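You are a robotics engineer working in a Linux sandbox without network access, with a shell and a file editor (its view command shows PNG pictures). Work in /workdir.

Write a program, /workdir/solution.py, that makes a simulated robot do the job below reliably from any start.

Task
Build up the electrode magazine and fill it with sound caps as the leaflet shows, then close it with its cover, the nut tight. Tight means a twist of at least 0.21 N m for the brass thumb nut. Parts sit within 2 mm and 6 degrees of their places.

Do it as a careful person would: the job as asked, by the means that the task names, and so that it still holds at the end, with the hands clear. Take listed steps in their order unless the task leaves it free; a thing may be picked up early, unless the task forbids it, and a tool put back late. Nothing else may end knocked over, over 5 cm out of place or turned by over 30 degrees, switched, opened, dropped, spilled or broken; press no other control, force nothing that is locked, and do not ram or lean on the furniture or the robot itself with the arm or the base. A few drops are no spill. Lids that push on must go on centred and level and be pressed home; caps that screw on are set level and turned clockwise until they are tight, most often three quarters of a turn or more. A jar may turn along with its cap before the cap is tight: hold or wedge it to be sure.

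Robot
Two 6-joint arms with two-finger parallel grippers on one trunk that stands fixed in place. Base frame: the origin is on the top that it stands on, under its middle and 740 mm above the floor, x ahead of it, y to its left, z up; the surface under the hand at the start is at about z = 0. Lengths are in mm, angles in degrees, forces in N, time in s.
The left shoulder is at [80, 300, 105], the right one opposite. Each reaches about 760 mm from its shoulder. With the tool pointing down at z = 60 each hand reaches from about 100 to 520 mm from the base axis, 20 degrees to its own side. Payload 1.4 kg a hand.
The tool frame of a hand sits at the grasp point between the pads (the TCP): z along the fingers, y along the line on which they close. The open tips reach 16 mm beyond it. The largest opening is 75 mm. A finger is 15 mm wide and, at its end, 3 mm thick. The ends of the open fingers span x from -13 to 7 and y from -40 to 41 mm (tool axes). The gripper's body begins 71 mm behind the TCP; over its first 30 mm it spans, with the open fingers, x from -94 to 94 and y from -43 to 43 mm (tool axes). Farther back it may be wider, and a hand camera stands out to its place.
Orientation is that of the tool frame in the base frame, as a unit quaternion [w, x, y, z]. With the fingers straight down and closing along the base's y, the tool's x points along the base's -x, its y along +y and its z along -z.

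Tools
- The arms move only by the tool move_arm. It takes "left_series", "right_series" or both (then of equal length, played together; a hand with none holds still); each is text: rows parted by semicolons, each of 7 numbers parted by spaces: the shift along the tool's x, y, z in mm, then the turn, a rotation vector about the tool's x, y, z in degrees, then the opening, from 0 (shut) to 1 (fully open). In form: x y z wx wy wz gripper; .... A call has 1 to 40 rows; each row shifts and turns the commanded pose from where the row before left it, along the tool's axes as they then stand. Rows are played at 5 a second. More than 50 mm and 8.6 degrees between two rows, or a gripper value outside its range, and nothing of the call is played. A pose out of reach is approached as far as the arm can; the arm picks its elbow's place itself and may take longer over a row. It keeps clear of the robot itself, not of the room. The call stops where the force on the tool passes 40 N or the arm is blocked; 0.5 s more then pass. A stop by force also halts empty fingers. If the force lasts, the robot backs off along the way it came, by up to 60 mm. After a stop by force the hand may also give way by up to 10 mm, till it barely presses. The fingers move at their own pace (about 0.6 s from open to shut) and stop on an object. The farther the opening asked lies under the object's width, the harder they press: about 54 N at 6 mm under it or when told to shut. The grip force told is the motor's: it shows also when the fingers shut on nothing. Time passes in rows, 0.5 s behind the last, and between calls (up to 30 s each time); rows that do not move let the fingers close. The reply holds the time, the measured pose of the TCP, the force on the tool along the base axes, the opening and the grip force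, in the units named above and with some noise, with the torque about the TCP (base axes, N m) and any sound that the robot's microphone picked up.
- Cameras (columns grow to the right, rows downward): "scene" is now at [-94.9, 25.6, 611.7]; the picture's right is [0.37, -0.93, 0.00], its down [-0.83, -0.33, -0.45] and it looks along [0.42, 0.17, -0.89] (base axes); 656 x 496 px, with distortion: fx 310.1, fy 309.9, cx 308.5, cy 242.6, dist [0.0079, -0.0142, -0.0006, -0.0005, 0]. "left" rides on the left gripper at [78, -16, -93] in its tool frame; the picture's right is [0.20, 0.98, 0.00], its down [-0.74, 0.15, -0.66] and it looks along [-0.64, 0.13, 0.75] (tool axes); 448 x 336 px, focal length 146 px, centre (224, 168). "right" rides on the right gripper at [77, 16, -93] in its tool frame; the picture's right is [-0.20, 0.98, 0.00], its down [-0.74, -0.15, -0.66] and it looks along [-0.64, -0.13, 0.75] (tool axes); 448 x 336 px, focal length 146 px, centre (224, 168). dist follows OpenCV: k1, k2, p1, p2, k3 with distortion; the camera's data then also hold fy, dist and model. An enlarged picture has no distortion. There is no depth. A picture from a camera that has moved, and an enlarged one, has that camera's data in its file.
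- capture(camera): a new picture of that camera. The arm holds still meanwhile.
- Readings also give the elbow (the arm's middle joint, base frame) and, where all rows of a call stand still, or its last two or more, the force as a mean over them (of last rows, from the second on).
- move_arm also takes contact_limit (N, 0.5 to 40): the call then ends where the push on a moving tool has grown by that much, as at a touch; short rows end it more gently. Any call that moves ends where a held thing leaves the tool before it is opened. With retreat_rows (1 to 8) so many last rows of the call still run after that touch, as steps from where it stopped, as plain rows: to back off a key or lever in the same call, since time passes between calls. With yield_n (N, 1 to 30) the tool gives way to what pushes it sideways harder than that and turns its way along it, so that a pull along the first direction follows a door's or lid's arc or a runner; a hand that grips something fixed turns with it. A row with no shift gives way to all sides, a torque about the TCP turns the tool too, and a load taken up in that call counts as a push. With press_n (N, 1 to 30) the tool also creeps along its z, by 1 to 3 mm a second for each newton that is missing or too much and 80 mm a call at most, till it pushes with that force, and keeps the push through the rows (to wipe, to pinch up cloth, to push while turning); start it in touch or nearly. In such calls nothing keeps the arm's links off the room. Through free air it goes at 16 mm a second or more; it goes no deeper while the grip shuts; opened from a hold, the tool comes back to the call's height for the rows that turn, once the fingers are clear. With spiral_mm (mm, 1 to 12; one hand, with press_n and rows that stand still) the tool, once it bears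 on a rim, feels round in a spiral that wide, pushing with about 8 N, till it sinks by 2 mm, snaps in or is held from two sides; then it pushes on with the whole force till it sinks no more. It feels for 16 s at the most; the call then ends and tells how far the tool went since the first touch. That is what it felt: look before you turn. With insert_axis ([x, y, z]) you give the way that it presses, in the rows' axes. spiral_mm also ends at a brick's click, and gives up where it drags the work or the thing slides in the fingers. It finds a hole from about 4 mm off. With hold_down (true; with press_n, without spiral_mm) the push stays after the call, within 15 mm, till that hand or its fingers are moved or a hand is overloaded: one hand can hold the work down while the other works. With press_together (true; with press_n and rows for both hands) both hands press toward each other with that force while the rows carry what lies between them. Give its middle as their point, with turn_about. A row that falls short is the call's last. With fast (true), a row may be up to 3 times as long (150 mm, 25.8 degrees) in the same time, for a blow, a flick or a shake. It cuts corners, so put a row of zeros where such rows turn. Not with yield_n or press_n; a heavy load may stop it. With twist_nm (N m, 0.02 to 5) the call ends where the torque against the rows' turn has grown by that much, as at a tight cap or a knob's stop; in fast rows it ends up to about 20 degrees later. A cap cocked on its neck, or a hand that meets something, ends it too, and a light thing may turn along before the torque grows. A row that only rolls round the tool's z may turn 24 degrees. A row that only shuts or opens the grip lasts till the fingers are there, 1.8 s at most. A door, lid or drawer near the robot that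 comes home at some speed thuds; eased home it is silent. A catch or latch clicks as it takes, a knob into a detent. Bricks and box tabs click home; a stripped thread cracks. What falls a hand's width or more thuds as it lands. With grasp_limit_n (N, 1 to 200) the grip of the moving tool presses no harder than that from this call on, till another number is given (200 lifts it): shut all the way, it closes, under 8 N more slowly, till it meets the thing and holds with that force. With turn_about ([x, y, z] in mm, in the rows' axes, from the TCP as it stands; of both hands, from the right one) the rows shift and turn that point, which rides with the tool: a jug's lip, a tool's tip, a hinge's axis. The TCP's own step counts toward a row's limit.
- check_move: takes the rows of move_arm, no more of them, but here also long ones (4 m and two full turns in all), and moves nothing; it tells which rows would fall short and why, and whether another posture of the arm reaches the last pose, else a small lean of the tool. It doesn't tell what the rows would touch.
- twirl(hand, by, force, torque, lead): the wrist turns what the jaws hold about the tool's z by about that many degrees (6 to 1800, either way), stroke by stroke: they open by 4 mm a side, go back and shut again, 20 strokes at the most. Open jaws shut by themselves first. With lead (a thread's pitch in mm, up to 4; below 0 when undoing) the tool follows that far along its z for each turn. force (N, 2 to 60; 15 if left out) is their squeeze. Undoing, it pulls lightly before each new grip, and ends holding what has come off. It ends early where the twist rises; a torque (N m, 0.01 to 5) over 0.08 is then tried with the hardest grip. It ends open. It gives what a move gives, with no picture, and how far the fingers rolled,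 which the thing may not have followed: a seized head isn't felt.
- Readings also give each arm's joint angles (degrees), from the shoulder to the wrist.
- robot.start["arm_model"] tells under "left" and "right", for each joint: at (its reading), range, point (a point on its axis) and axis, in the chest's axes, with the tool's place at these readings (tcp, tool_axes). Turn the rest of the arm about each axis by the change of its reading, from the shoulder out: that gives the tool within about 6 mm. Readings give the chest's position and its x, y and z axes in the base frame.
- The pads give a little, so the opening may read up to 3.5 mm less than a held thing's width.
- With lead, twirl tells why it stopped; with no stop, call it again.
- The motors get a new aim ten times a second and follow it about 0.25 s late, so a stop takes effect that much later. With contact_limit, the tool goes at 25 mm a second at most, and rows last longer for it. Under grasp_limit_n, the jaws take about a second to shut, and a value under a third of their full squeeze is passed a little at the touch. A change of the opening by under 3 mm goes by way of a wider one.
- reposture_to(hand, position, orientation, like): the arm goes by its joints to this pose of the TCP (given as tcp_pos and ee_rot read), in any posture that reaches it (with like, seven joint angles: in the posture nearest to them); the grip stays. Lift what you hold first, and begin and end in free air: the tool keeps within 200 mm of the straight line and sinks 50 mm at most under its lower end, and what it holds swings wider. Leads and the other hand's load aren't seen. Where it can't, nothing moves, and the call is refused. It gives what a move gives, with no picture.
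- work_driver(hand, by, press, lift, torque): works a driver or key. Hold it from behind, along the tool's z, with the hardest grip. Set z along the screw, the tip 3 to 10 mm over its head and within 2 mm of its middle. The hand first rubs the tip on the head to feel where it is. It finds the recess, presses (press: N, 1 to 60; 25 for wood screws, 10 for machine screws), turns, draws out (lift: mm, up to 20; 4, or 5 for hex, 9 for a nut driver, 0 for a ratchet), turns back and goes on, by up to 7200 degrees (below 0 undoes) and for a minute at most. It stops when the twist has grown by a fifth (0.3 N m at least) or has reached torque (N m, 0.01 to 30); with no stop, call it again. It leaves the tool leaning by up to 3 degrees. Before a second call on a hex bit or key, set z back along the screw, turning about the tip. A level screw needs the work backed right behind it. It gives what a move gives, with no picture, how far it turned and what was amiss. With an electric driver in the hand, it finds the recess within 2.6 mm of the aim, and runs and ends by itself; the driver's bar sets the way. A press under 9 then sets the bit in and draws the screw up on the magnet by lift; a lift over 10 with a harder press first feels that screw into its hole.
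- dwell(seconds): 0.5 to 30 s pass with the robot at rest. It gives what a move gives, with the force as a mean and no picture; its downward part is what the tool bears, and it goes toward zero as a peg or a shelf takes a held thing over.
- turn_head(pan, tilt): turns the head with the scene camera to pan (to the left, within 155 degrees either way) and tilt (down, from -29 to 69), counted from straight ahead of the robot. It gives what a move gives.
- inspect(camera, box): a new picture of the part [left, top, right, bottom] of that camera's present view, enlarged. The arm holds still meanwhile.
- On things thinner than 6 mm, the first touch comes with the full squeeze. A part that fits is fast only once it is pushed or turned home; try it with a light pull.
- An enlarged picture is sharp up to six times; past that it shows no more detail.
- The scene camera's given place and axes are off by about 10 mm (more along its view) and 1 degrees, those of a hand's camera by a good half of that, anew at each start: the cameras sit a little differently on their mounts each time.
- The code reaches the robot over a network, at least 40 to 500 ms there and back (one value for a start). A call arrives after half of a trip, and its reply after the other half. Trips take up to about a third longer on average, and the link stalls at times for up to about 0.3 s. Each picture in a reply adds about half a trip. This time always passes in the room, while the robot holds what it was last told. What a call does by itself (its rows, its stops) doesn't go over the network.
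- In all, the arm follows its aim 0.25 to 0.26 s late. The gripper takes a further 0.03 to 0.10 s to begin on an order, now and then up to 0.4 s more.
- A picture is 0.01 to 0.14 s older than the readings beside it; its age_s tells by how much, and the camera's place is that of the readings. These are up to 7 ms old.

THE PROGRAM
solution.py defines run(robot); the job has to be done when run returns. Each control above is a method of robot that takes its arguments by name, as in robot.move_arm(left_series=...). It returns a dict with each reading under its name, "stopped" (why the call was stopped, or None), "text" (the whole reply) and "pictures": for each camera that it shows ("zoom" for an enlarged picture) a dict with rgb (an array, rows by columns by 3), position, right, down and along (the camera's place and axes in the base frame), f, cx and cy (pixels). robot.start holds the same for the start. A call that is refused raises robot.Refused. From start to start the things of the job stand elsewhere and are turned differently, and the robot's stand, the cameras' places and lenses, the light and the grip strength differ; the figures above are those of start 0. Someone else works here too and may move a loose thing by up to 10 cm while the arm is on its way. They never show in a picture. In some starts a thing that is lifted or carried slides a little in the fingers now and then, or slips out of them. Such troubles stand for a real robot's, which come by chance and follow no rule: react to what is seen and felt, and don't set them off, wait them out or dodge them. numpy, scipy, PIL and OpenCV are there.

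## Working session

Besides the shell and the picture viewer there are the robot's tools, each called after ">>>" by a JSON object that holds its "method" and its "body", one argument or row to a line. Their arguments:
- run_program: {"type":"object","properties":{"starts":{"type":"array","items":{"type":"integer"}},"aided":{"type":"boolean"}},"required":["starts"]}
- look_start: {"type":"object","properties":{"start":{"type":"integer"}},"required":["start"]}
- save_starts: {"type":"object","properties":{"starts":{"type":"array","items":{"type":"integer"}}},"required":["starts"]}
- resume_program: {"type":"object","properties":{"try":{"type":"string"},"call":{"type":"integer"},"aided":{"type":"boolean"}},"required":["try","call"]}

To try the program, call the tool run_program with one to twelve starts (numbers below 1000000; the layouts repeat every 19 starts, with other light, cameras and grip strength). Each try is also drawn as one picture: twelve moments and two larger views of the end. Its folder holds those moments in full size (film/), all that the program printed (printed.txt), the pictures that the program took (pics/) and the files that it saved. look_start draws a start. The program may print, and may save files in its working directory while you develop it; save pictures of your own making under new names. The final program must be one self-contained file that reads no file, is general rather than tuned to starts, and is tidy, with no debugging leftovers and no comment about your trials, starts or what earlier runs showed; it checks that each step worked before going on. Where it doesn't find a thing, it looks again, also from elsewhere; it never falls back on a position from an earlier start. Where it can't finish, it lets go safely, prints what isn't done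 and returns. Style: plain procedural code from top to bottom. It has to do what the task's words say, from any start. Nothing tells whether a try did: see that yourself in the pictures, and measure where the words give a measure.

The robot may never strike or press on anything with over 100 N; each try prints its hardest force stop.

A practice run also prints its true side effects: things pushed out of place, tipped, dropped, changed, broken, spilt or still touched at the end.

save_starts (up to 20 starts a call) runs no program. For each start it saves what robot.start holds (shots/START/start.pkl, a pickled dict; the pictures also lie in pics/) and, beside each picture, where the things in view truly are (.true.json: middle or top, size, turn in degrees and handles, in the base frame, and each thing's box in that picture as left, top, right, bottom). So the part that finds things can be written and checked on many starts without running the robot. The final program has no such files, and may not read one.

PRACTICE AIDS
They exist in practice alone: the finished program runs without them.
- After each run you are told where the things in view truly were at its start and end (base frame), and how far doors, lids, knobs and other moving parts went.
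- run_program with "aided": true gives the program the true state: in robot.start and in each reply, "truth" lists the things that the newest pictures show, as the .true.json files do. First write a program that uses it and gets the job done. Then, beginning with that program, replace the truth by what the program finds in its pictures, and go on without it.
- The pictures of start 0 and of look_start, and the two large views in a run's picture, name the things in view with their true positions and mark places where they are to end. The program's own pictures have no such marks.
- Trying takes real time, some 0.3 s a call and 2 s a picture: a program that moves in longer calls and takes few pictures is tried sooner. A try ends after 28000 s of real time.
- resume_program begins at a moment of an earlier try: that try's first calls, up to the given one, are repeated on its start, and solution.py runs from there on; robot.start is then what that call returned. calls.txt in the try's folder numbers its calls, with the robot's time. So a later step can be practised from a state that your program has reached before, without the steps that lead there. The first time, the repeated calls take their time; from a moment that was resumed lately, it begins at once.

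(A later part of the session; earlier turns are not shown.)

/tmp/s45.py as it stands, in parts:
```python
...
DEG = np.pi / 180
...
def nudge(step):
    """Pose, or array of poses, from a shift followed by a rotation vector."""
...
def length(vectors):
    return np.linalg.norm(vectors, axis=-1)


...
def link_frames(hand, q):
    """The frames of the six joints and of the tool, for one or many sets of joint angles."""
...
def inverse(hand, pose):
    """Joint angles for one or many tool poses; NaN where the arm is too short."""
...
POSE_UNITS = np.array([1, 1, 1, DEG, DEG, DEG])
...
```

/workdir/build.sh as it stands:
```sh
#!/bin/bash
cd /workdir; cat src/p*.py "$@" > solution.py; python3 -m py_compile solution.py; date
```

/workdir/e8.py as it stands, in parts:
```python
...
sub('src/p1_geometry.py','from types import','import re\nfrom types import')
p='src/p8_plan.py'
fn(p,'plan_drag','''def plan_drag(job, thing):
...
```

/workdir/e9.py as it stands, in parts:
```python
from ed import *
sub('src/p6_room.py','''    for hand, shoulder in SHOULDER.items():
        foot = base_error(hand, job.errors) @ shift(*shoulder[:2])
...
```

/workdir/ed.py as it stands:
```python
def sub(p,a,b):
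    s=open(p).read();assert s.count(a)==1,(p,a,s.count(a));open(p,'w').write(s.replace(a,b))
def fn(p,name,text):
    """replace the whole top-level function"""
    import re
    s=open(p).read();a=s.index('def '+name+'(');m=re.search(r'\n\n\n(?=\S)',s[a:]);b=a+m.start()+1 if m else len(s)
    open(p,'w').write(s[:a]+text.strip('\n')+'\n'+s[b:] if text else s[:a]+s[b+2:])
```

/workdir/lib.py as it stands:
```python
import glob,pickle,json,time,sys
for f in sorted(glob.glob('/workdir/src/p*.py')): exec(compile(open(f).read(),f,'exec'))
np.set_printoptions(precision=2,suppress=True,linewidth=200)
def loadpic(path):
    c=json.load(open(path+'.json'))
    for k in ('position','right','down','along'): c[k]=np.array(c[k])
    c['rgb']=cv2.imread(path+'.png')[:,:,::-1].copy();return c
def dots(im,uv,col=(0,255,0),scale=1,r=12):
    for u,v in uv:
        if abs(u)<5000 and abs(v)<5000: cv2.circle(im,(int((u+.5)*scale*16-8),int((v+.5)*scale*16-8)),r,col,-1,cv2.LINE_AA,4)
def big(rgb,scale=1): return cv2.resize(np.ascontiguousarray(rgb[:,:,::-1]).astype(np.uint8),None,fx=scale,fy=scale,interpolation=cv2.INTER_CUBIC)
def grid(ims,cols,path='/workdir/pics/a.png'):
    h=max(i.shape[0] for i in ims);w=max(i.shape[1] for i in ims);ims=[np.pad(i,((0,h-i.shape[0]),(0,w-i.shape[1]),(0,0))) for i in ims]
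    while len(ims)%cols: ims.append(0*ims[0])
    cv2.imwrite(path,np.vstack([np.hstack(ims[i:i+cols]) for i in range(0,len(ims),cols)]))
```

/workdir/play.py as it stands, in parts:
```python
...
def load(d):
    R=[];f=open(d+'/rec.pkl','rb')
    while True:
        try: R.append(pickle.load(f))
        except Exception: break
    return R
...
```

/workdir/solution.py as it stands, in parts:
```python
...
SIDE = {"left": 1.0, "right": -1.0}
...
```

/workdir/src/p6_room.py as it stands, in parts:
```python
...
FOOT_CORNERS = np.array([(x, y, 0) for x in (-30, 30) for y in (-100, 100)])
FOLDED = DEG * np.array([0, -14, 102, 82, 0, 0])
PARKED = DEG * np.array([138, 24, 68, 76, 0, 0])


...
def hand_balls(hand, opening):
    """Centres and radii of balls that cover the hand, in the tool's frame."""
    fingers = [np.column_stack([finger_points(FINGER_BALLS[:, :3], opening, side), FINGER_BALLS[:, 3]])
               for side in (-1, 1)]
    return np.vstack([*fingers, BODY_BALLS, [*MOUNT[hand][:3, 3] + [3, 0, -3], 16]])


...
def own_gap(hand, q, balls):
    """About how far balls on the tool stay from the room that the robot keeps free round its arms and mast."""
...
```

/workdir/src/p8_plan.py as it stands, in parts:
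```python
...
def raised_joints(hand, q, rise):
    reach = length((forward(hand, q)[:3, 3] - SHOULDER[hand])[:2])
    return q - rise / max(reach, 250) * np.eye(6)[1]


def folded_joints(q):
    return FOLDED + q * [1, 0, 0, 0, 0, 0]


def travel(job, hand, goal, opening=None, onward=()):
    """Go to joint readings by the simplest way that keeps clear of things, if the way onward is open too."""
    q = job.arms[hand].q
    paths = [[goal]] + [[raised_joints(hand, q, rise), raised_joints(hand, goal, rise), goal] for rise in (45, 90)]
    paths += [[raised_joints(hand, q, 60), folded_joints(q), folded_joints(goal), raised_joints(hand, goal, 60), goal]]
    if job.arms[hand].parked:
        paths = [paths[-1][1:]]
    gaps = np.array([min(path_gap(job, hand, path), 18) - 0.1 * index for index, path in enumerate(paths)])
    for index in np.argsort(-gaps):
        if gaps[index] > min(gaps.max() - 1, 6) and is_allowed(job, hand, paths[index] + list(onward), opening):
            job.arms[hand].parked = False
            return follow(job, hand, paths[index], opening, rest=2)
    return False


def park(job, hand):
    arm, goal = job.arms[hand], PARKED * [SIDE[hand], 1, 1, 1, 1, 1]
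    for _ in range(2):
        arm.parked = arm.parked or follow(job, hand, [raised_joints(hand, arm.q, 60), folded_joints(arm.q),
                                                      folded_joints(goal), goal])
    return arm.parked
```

View /workdir/runs/038_start31/film.png

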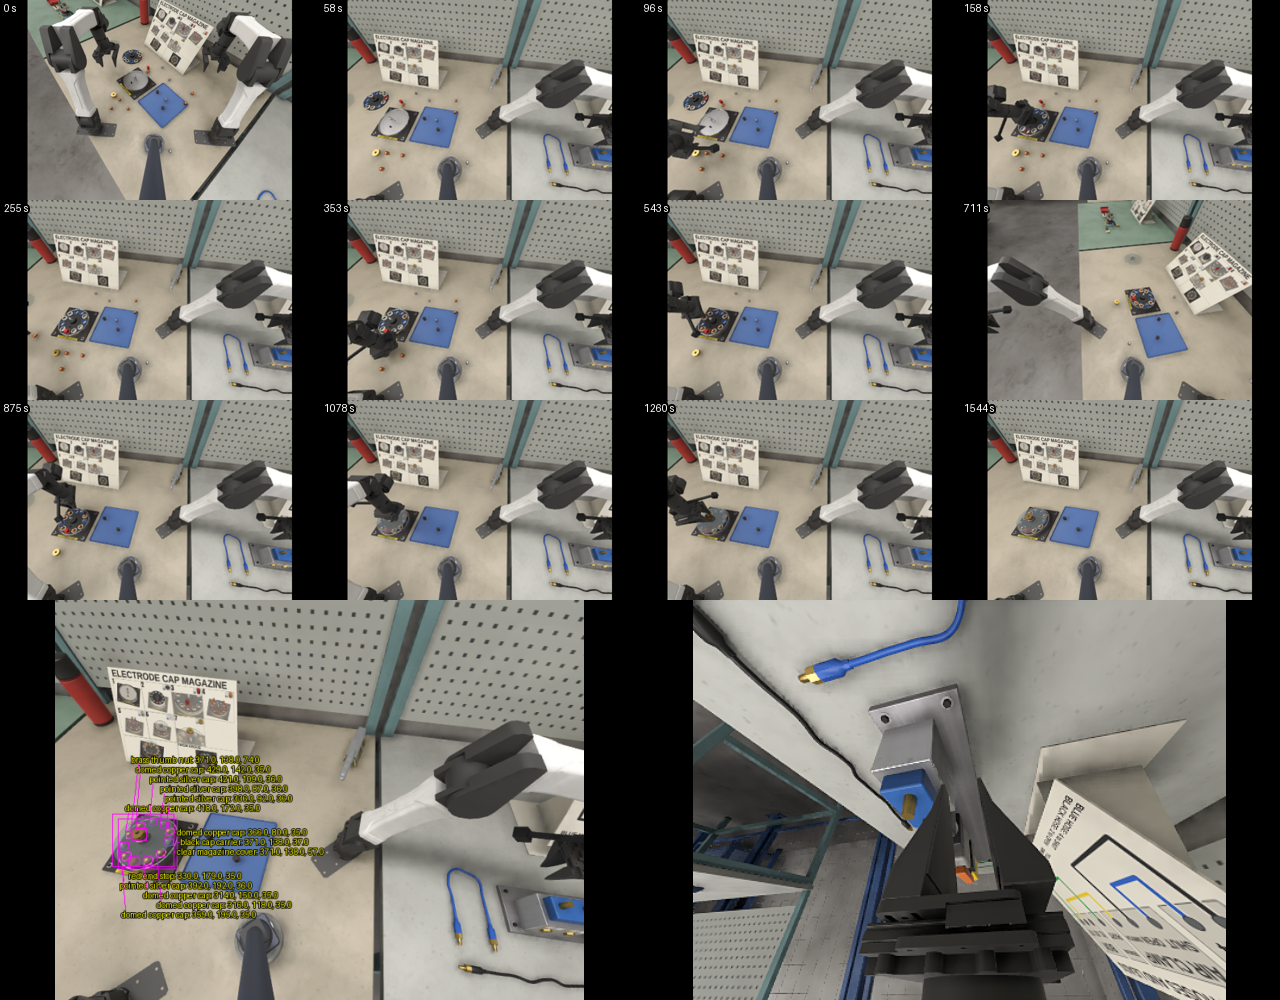

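```bash
cd /workdir; cat > t99.py <<'EOF'
import sys,glob,os
exec(open('/workdir/lib.py').read())
from play import load
def paths(R):
    C={}
    for i,(n,k,r) in enumerate(R):
        if isinstance(r,str): continue
        if n=='reposture_to':
            w,x,y,z=k['orientation'];T=np.eye(4);T[:3,:3]=Rotation.from_quat([x,y,z,w]).as_matrix();T[:3,3]=k['position'];C[k['hand']]=T
        if n=='move_arm':
            for h in C:
                if h+'_series' in k:
                    rows=[C[h]]
                    for row in k[h+'_series'].split(';'):
                        C[h]=C[h]@nudge(np.array(row.split()[:6],float)*POSE_UNITS);rows.append(C[h])
                    yield i,h,np.array(rows),r
if __name__=='__main__':
  for run,calls in (('038_start31',(462,478)),('031_start12',(623,))):
    for i,h,T,r in paths(load('runs/'+run)):
        if i in calls:
            q=inverse(h,T);print(run,i)
            for a in q[(q[:,0]>85*DEG)][::2]:
                f=link_frames(h,a);print((a/DEG).round(),'elbow',f[2][:3,3].round(),'wrist',f[3][:3,3].round(),f[4][:3,3].round())
  R=load('runs/038_start31')
  print({tuple(np.round(r['pictures']['zoom']['position'])) for n,k,r in R[:60] if n=='inspect'})
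EOF
python3 t99.py
```

```text
038_start31 462
[ 90. -15. 103.  83.  -1.  -1.] elbow [  60. -348.  360.] wrist [  59. -105.  429.] [ 59. -94. 356.]
[106. -15. 103.  83.  -1.  -1.] elbow [  73. -346.  360.] wrist [   6. -113.  429.] [   3. -102.  356.]
[122. -15. 103.  83.  -1.  -1.] elbow [  85. -341.  360.] wrist [ -43. -134.  429.] [ -49. -125.  356.]
[134. -15. 103.  80.   1.  -1.] elbow [  93. -334.  360.] wrist [ -75. -158.  428.] [ -85. -148.  355.]
[134. -17. 108.  76.   5. -17.] elbow [ 100. -342.  357.] wrist [ -70. -163.  411.] [ -81. -152.  339.]
[134. -19. 114.  72.   8. -32.] elbow [ 107. -349.  354.] wrist [ -65. -169.  394.] [ -76. -156.  322.]
[134. -22. 119.  68.  11. -48.] elbow [ 114. -356.  350.] wrist [ -59. -175.  377.] [ -72. -162.  305.]
[134. -24. 125.  64.  15. -63.] elbow [ 120. -364.  346.] wrist [ -53. -181.  359.] [ -66. -167.  287.]
[134. -26. 130.  60.  18. -79.] elbow [ 127. -371.  341.] wrist [ -47. -188.  340.] [ -61. -173.  269.]
[134. -29. 136.  56.  21. -94.] elbow [ 134. -378.  336.] wrist [ -40. -195.  321.] [ -54. -180.  250.]
[134. -14. 136.  56.  21. -95.] elbow [  90. -331.  361.] wrist [ -75. -158.  280.] [ -77. -156.  206.]
038_start31 478
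[115. -14. 102.  83.  -1.  -0.] elbow [  79. -341.  361.] wrist [ -22. -120.  430.] [ -27. -110.  357.]
[115. -23. 102.  83.  -1.  -0.] elbow [  95. -376.  348.] wrist [  -1. -168.  454.] [ -11. -148.  384.]
[115. -18. 101.  82.   1.   1.] elbow [  86. -357.  356.] wrist [ -13. -143.  446.] [ -21. -125.  375.]
[103. -13. 101.  81.   1.   1.] elbow [  70. -340.  362.] wrist [  13. -105.  433.] [ 10. -90. 360.]
[ 88. -13. 101.  81.   1.   1.] elbow [  58. -341.  362.] wrist [ 68. -99. 433.] [ 69. -84. 360.]
031_start12 623
[113. -29. 139.  42.  11.  24.] elbow [ 101. -398.  337.] wrist [   4. -167.  309.] [  -9. -136.  244.]
[113. -36. 140.  41.  12.  24.] elbow [ 113. -426.  317.] wrist [  15. -194.  319.] [  -2. -154.  259.]
[113. -36. 132.  50.   9.  19.] elbow [ 113. -424.  319.] wrist [  15. -194.  353.] [  -1. -156.  291.]
[113. -25. 118.  65.   4.  10.] elbow [  96. -386.  343.] wrist [  -0. -158.  394.] [ -11. -132.  326.]
[113. -15. 103.  81.  -0.   1.] elbow [  78. -343.  360.] wrist [ -17. -119.  429.] [ -22. -106.  356.]
[ 99. -13. 101.  83.  -1.  -1.] elbow [  66. -340.  362.] wrist [  28. -100.  433.] [ 26. -89. 360.]
{(np.float64(-94.0), np.float64(46.0), np.float64(622.0)), (np.float64(-94.0), np.float64(-46.0), np.float64(622.0))}
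```

```bash
cd /workdir; cat > t100.py <<'EOF'
exec(open('/workdir/t99.py').read().split("if __name__")[0])
for d in sorted(sum((glob.glob(f'runs/{r}_start*') for r in sys.argv[1:]),[])):
    if not os.path.exists(d+'/rec.pkl'): continue
    for i,h,T,r in paths(load(d)):
        q=inverse(h,T);w=link_frames(h,q)[3][:,:3,3];dist=np.nan_to_num(length(w[:,:2]),nan=999);k=np.argmin(dist)
        if dist[k]<135 and len(T)>9: print(d[5:],i,h,'dist',dist[k].round(),w[k].round(),(q[k]/DEG).round(),'q1 range',(np.nanmin(q[:,0])/DEG).round(),(np.nanmax(q[:,0])/DEG).round(),'LEANT' if 'leant' in r['text'] else '')
EOF
python3 t100.py 031 032 038 | head -70
```

```text
031_start1 367 left dist 104.0 [101. -27. 428.] [ -83.   15.   74.   73.  -29. -102.] q1 range -83.0 -41.0 
031_start1 370 left dist 102.0 [101. -14. 431.] [ -83.   12.   76.   70.  -27. -101.] q1 range -83.0 -81.0 
031_start1 373 left dist 107.0 [107. -10. 351.] [-81.   9.  98.  32. -23.  24.] q1 range -82.0 -52.0 
031_start1 382 left dist 117.0 [116.  16. 402.] [-79.   4.  92.  53.  -1.  -0.] q1 range -79.0 138.0 
031_start1 722 right dist 121.0 [121.  10. 272.] [ 79.  13. 112.  48.  30. -42.] q1 range 71.0 83.0 
031_start1 732 right dist 133.0 [109.  76. 244.] [ 83.  28.  97.  65.  40. -69.] q1 range 58.0 83.0 
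031_start10 290 left dist 129.0 [104. -76. 302.] [-83.  25.  89.  41.  19.  35.] q1 range -83.0 -19.0 
031_start10 306 left dist 125.0 [106. -67. 312.] [-83.  22.  90.  42.  17.  33.] q1 range -83.0 -20.0 
031_start12 606 right dist 112.0 [   9. -112.  429.] [105. -15. 103.  83.   1.  -1.] q1 range 37.0 114.0 
031_start12 623 right dist 104.0 [  28. -100.  433.] [ 99. -13. 101.  83.  -1.  -1.] q1 range 47.0 113.0 LEANT
031_start14 445 right dist 107.0 [  24. -105.  434.] [100. -14. 101.  83.  -1.  -1.] q1 range -119.0 114.0 
031_start14 477 right dist 111.0 [  19. -110.  429.] [102. -15. 103.  83.   1.   1.] q1 range -138.0 114.0 
031_start14 493 right dist 107.0 [  32. -102.  434.] [ 98. -14. 101.  83.   1.   1.] q1 range 60.0 114.0 
031_start14 542 right dist 96.0 [ 94.  20. 342.] [ 84.  11.  98.  48.  -6. -12.] q1 range 60.0 84.0 
031_start14 550 right dist 96.0 [ 95.  -9. 377.] [83.  5. 97. 56. -4. -9.] q1 range -138.0 83.0 
031_start14 580 left dist 124.0 [109.  59. 309.] [-79.  -4. 122.  56.  -4. -11.] q1 range -79.0 138.0 
031_start14 594 left dist 126.0 [111.  60. 323.] [-78.  -5. 119.  59.  -3. -10.] q1 range -78.0 -27.0 
031_start15 447 left dist 123.0 [ 84.  91. 312.] [-84. -12. 128.  48.  -7. -24.] q1 range -84.0 138.0 
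031_start15 464 left dist 130.0 [ 90.  94. 327.] [-82. -14. 125.  51.  -5. -22.] q1 range -82.0 -26.0 
031_start17 433 right dist 123.0 [123.   2. 298.] [ 78.  10. 109.  29. -14. -18.] q1 range 45.0 78.0 
031_start17 441 right dist 123.0 [119. -30. 336.] [ 78.   1. 110.  28. -13. -17.] q1 range -138.0 78.0 
031_start3 257 right dist 129.0 [ 95. -88. 304.] [ 81. -11. 129.  63.  -2.  23.] q1 range 14.0 81.0 
031_start3 555 left dist 96.0 [ 96.  -0. 340.] [-83.   7. 103.  39. -35. -97.] q1 range -83.0 -61.0 
031_start8 545 right dist 130.0 [  78. -103.  307.] [  85.  -15.  131.   61.    4. -113.] q1 range 85.0 97.0 
031_start8 559 right dist 99.0 [ 97. -16. 287.] [ 82.   6. 116.  58.  36. -72.] q1 range 82.0 96.0 
031_start8 569 right dist 97.0 [ 97.   4. 245.] [ 83.  14. 118.  59.  39. -71.] q1 range 54.0 83.0 
031_start8 687 left dist 108.0 [ 89. -61. 379.] [ -85.   20.   78.   57.  -39. -103.] q1 range -85.0 -57.0 
031_start8 690 left dist 102.0 [ 90. -48. 386.] [ -85.   17.   80.   54.  -37. -101.] q1 range -85.0 -59.0 
032_start28 180 left dist 125.0 [109.  61. 309.] [-78.  -5. 122.  54.   2. -20.] q1 range -78.0 138.0 
032_start28 186 left dist 125.0 [108.  64. 313.] [-78.  -5. 122.  55.   1. -20.] q1 range -78.0 -64.0 
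032_start30 362 left dist 131.0 [103.  81. 314.] [-79.  -9. 125.  51.  -4.  -7.] q1 range -79.0 -30.0 
032_start30 377 left dist 130.0 [108.  73. 319.] [-78.  -8. 122.  50.  -3.  -6.] q1 range -78.0 -24.0 
032_start33 300 right dist 132.0 [110. -74. 448.] [ 78.  -6.  91.  67. -11. -30.] q1 range 62.0 96.0 
032_start33 314 right dist 109.0 [  42. -101.  431.] [ 95. -14. 101.  83.   0.  -1.] q1 range 60.0 95.0 
032_start37 397 left dist 121.0 [114.  41. 317.] [-78.  -1. 116.  61.   3. -47.] q1 range -78.0 -31.0 
032_start37 411 left dist 124.0 [121.  27. 315.] [-77.   3. 113.  62.   1. -46.] q1 range -78.0 -38.0 
038_start1150 313 left dist 116.0 [102. -55. 335.] [-83.  19.  89.  41.  19.  34.] q1 range -83.0 -19.0 
038_start1150 328 left dist 112.0 [102. -48. 350.] [-83.  17.  88.  43.  18.  33.] q1 range -83.0 -29.0 
038_start20 470 left dist 95.0 [ 95.  -5. 340.] [-83.   8. 102.  39. -35. -97.] q1 range -83.0 -62.0 
038_start20 502 right dist 119.0 [110. -43. 308.] [ 79.  -1. 118.  51.  -2.   3.] q1 range -138.0 79.0 
038_start20 610 left dist 130.0 [126.  32. 414.] [-76.   2.  92.  63.   9.   8.] q1 range -76.0 138.0 
038_start22 235 right dist 132.0 [ 94. -93. 309.] [ 81. -12. 128.  63.  -2.  23.] q1 range 31.0 81.0 
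038_start22 475 left dist 97.0 [ 97.  -3. 340.] [-83.   7. 102.  39. -37. -97.] q1 range -83.0 -49.0 
038_start22 478 left dist 97.0 [ 97.  -3. 340.] [-83.   7. 102.  39. -37. -97.] q1 range -83.0 -61.0 
038_start27 534 left dist 108.0 [ 89. -62. 379.] [ -85.   20.   77.   57.  -39. -102.] q1 range -85.0 -57.0 
038_start27 537 left dist 102.0 [ 89. -48. 385.] [ -85.   17.   80.   54.  -37. -101.] q1 range -85.0 -59.0 
038_start31 462 right dist 112.0 [  32. -107.  429.] [ 98. -15. 103.  83.  -1.  -1.] q1 range 57.0 134.0 
038_start31 475 right dist 106.0 [  12. -105.  433.] [104. -13. 101.  83.  -1.   1.] q1 range 36.0 133.0 LEANT
038_start31 478 right dist 105.0 [  13. -105.  433.] [103. -13. 101.  81.   1.   1.] q1 range 67.0 115.0 LEANT
038_start31 544 left dist 121.0 [ 80.  91. 310.] [-84. -12. 128.  47.  -9. -22.] q1 range -84.0 138.0 
038_start31 559 left dist 125.0 [ 84.  93. 326.] [-84. -13. 125.  50.  -6. -21.] q1 range -84.0 -19.0 
038_start34 436 left dist 123.0 [ 85.  88. 311.] [-83. -12. 128.  48.  -7. -24.] q1 range -83.0 138.0 
038_start34 452 left dist 126.0 [ 89.  89. 322.] [-82. -12. 125.  50.  -6. -23.] q1 range -82.0 -26.0 
038_start71 394 right dist 133.0 [105. -81. 449.] [ 78.  -8.  92.  70. -15. -53.] q1 range 53.0 95.0 
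```

```bash
cd /workdir; cat > /tmp/e.py <<'EOF'
from ed import *
sub('src/p6_room.py','''FOLDED = DEG * np.array([0, -14, 102, 82, 0, 0])
''','''FOLDED = DEG * np.array([0, -14, 102, 82, 0, 0])
TUCKED = DEG * np.array([0, -23, 109, 84, 0, 0])
''')
p='src/p8_plan.py'
sub(p,'''def folded_joints(q):
    return FOLDED + q * [1, 0, 0, 0, 0, 0]
''','''def folded_joints(hand, q):
    """The arm drawn in, with its base turned as in q; drawn in farther where it has to swing past the mast."""
    return (TUCKED if -SIDE[hand] * q[0] > 88 * DEG else FOLDED) + q * [1, 0, 0, 0, 0, 0]
''')
sub(p,'''    paths += [[raised_joints(hand, q, 60), folded_joints(q), folded_joints(goal), raised_joints(hand, goal, 60), goal]]
''','''    paths += [[raised_joints(hand, q, 60), folded_joints(hand, q), folded_joints(hand, goal),
               raised_joints(hand, goal, 60), goal]]
''')
sub(p,'''folded_joints(arm.q),
                                                      folded_joints(goal), goal])''','''folded_joints(hand, arm.q),
                                                      folded_joints(hand, goal), goal])''')
EOF
python3 /tmp/e.py; ./build.sh; python3 t92.py; grep -n '.\{121,\}' solution.py; grep -n folded_joints solution.py dev/*.py; python3 - <<'EOF'
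exec(open('/workdir/lib.py').read())
for q in (FOLDED,TUCKED):
    print([f[:3,3].round() for f in link_frames('right',q)[2:]], own_gap('right',q,hand_balls('right',75)))
for a,b in ((134,36),(113,47),(95,60),(-138,114),(-138,134)):
    q=np.linspace(folded_joints('right',DEG*np.array([a,0,0,0,0,0])),folded_joints('right',DEG*np.array([b,0,0,0,0,0])),100)
    print(a,b,length(link_frames('right',q)[3][:,:2,3]).min().round())
EOF
cat t67.py | head -20
```

```text
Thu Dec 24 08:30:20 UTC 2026
unused top {'run'}
attrs never read set() set()
solution.py:1462:def folded_joints(hand, q):
solution.py:1471:    paths += [[raised_joints(hand, q, 60), folded_joints(hand, q), folded_joints(hand, goal),
solution.py:1486:        arm.parked = arm.parked or follow(job, hand, [raised_joints(hand, arm.q, 60), folded_joints(hand, arm.q),
solution.py:1487:                                                      folded_joints(hand, goal), goal])
dev/exp10.py:7:    park(job,OTHER[hand]);follow(job,hand,[folded_joints(job.arms[hand].q),FOLDED-S*DEG*30*np.eye(6)[0]]);arm=job.arms[hand]
dev/exp10.py:15:        Q=np.vstack([np.linspace(arm.command,folded_joints(h[i]),6,endpoint=False),np.linspace(folded_joints(h[i]),h[i],22,endpoint=False),np.linspace(h[i],q[i],12)]);P=forward(hand,Q)
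dev/exp28.py:8:        follow(job, hand, [raised_joints(hand, arm.q, 60), folded_joints(arm.q), FOLDED], rest=2); resync(job, hand)
dev/exp28.py:23:            path = np.vstack([np.linspace(arm.command, folded_joints(q[0]), 4), np.linspace(folded_joints(q[0]), q[0], 7)[1:], q[1:]])
dev/exp9.py:8:        follow(job,hand,[folded_joints(job.arms[hand].q),FOLDED+DEG*j1*np.eye(6)[0]]);arm=job.arms[hand];n=0
[array([  16., -300.,  361.]), array([ 259., -300.,  430.]), array([ 272., -300.,  357.]), array([ 278., -300.,  322.]), array([ 257., -300.,  185.])] 57.072784276256016
[array([ -23., -300.,  348.]), array([ 217., -300.,  425.]), array([ 230., -300.,  352.]), array([ 236., -300.,  317.]), array([ 215., -300.,  181.])] 36.928973627663936
134 36 134.0
113 47 140.0
95 60 150.0
-138 114 147.0
-138 134 144.0
"""Dry run of the planner over whole layouts."""
import os
os.environ['OMP_NUM_THREADS']='1';os.environ['OPENBLAS_NUM_THREADS']='1'
exec(open('/workdir/lib.py').read())
from multiprocessing import Pool
cv2.setNumThreads(1)
def load_first(i):
    job,K=pickle.load(open(f'/tmp/first_{i}.pkl','rb'));job.failed_grasps=[];job.unseen=[];job.ground=np.zeros_like(job.ground)
    map_ground(job,K['top'],K['known'],K['hidden'])
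    for t in job.loose:
        t.misses=t.relays=0;job.ground[patch([middle(t)],30)&(job.ground==TALL)&(t.support>.5)]=0
    job.loose=[t for t in job.loose if t.support>.42]
    return job
def one(i):
    job=load_first(i);out=[];t0=time.time()
    for kind in ORDER:
        for _ in range(20):
            if not wanted(job,kind): break
            t,p=next_plan(job,kind)
            if p is None:
```

```bash
cd /workdir && wc -l solution.py && python t92.py && grep -n "open(\|pickle\|truth" solution.py | head
```

```text
2080 solution.py
unused top {'run'}
attrs never read set() set()
```

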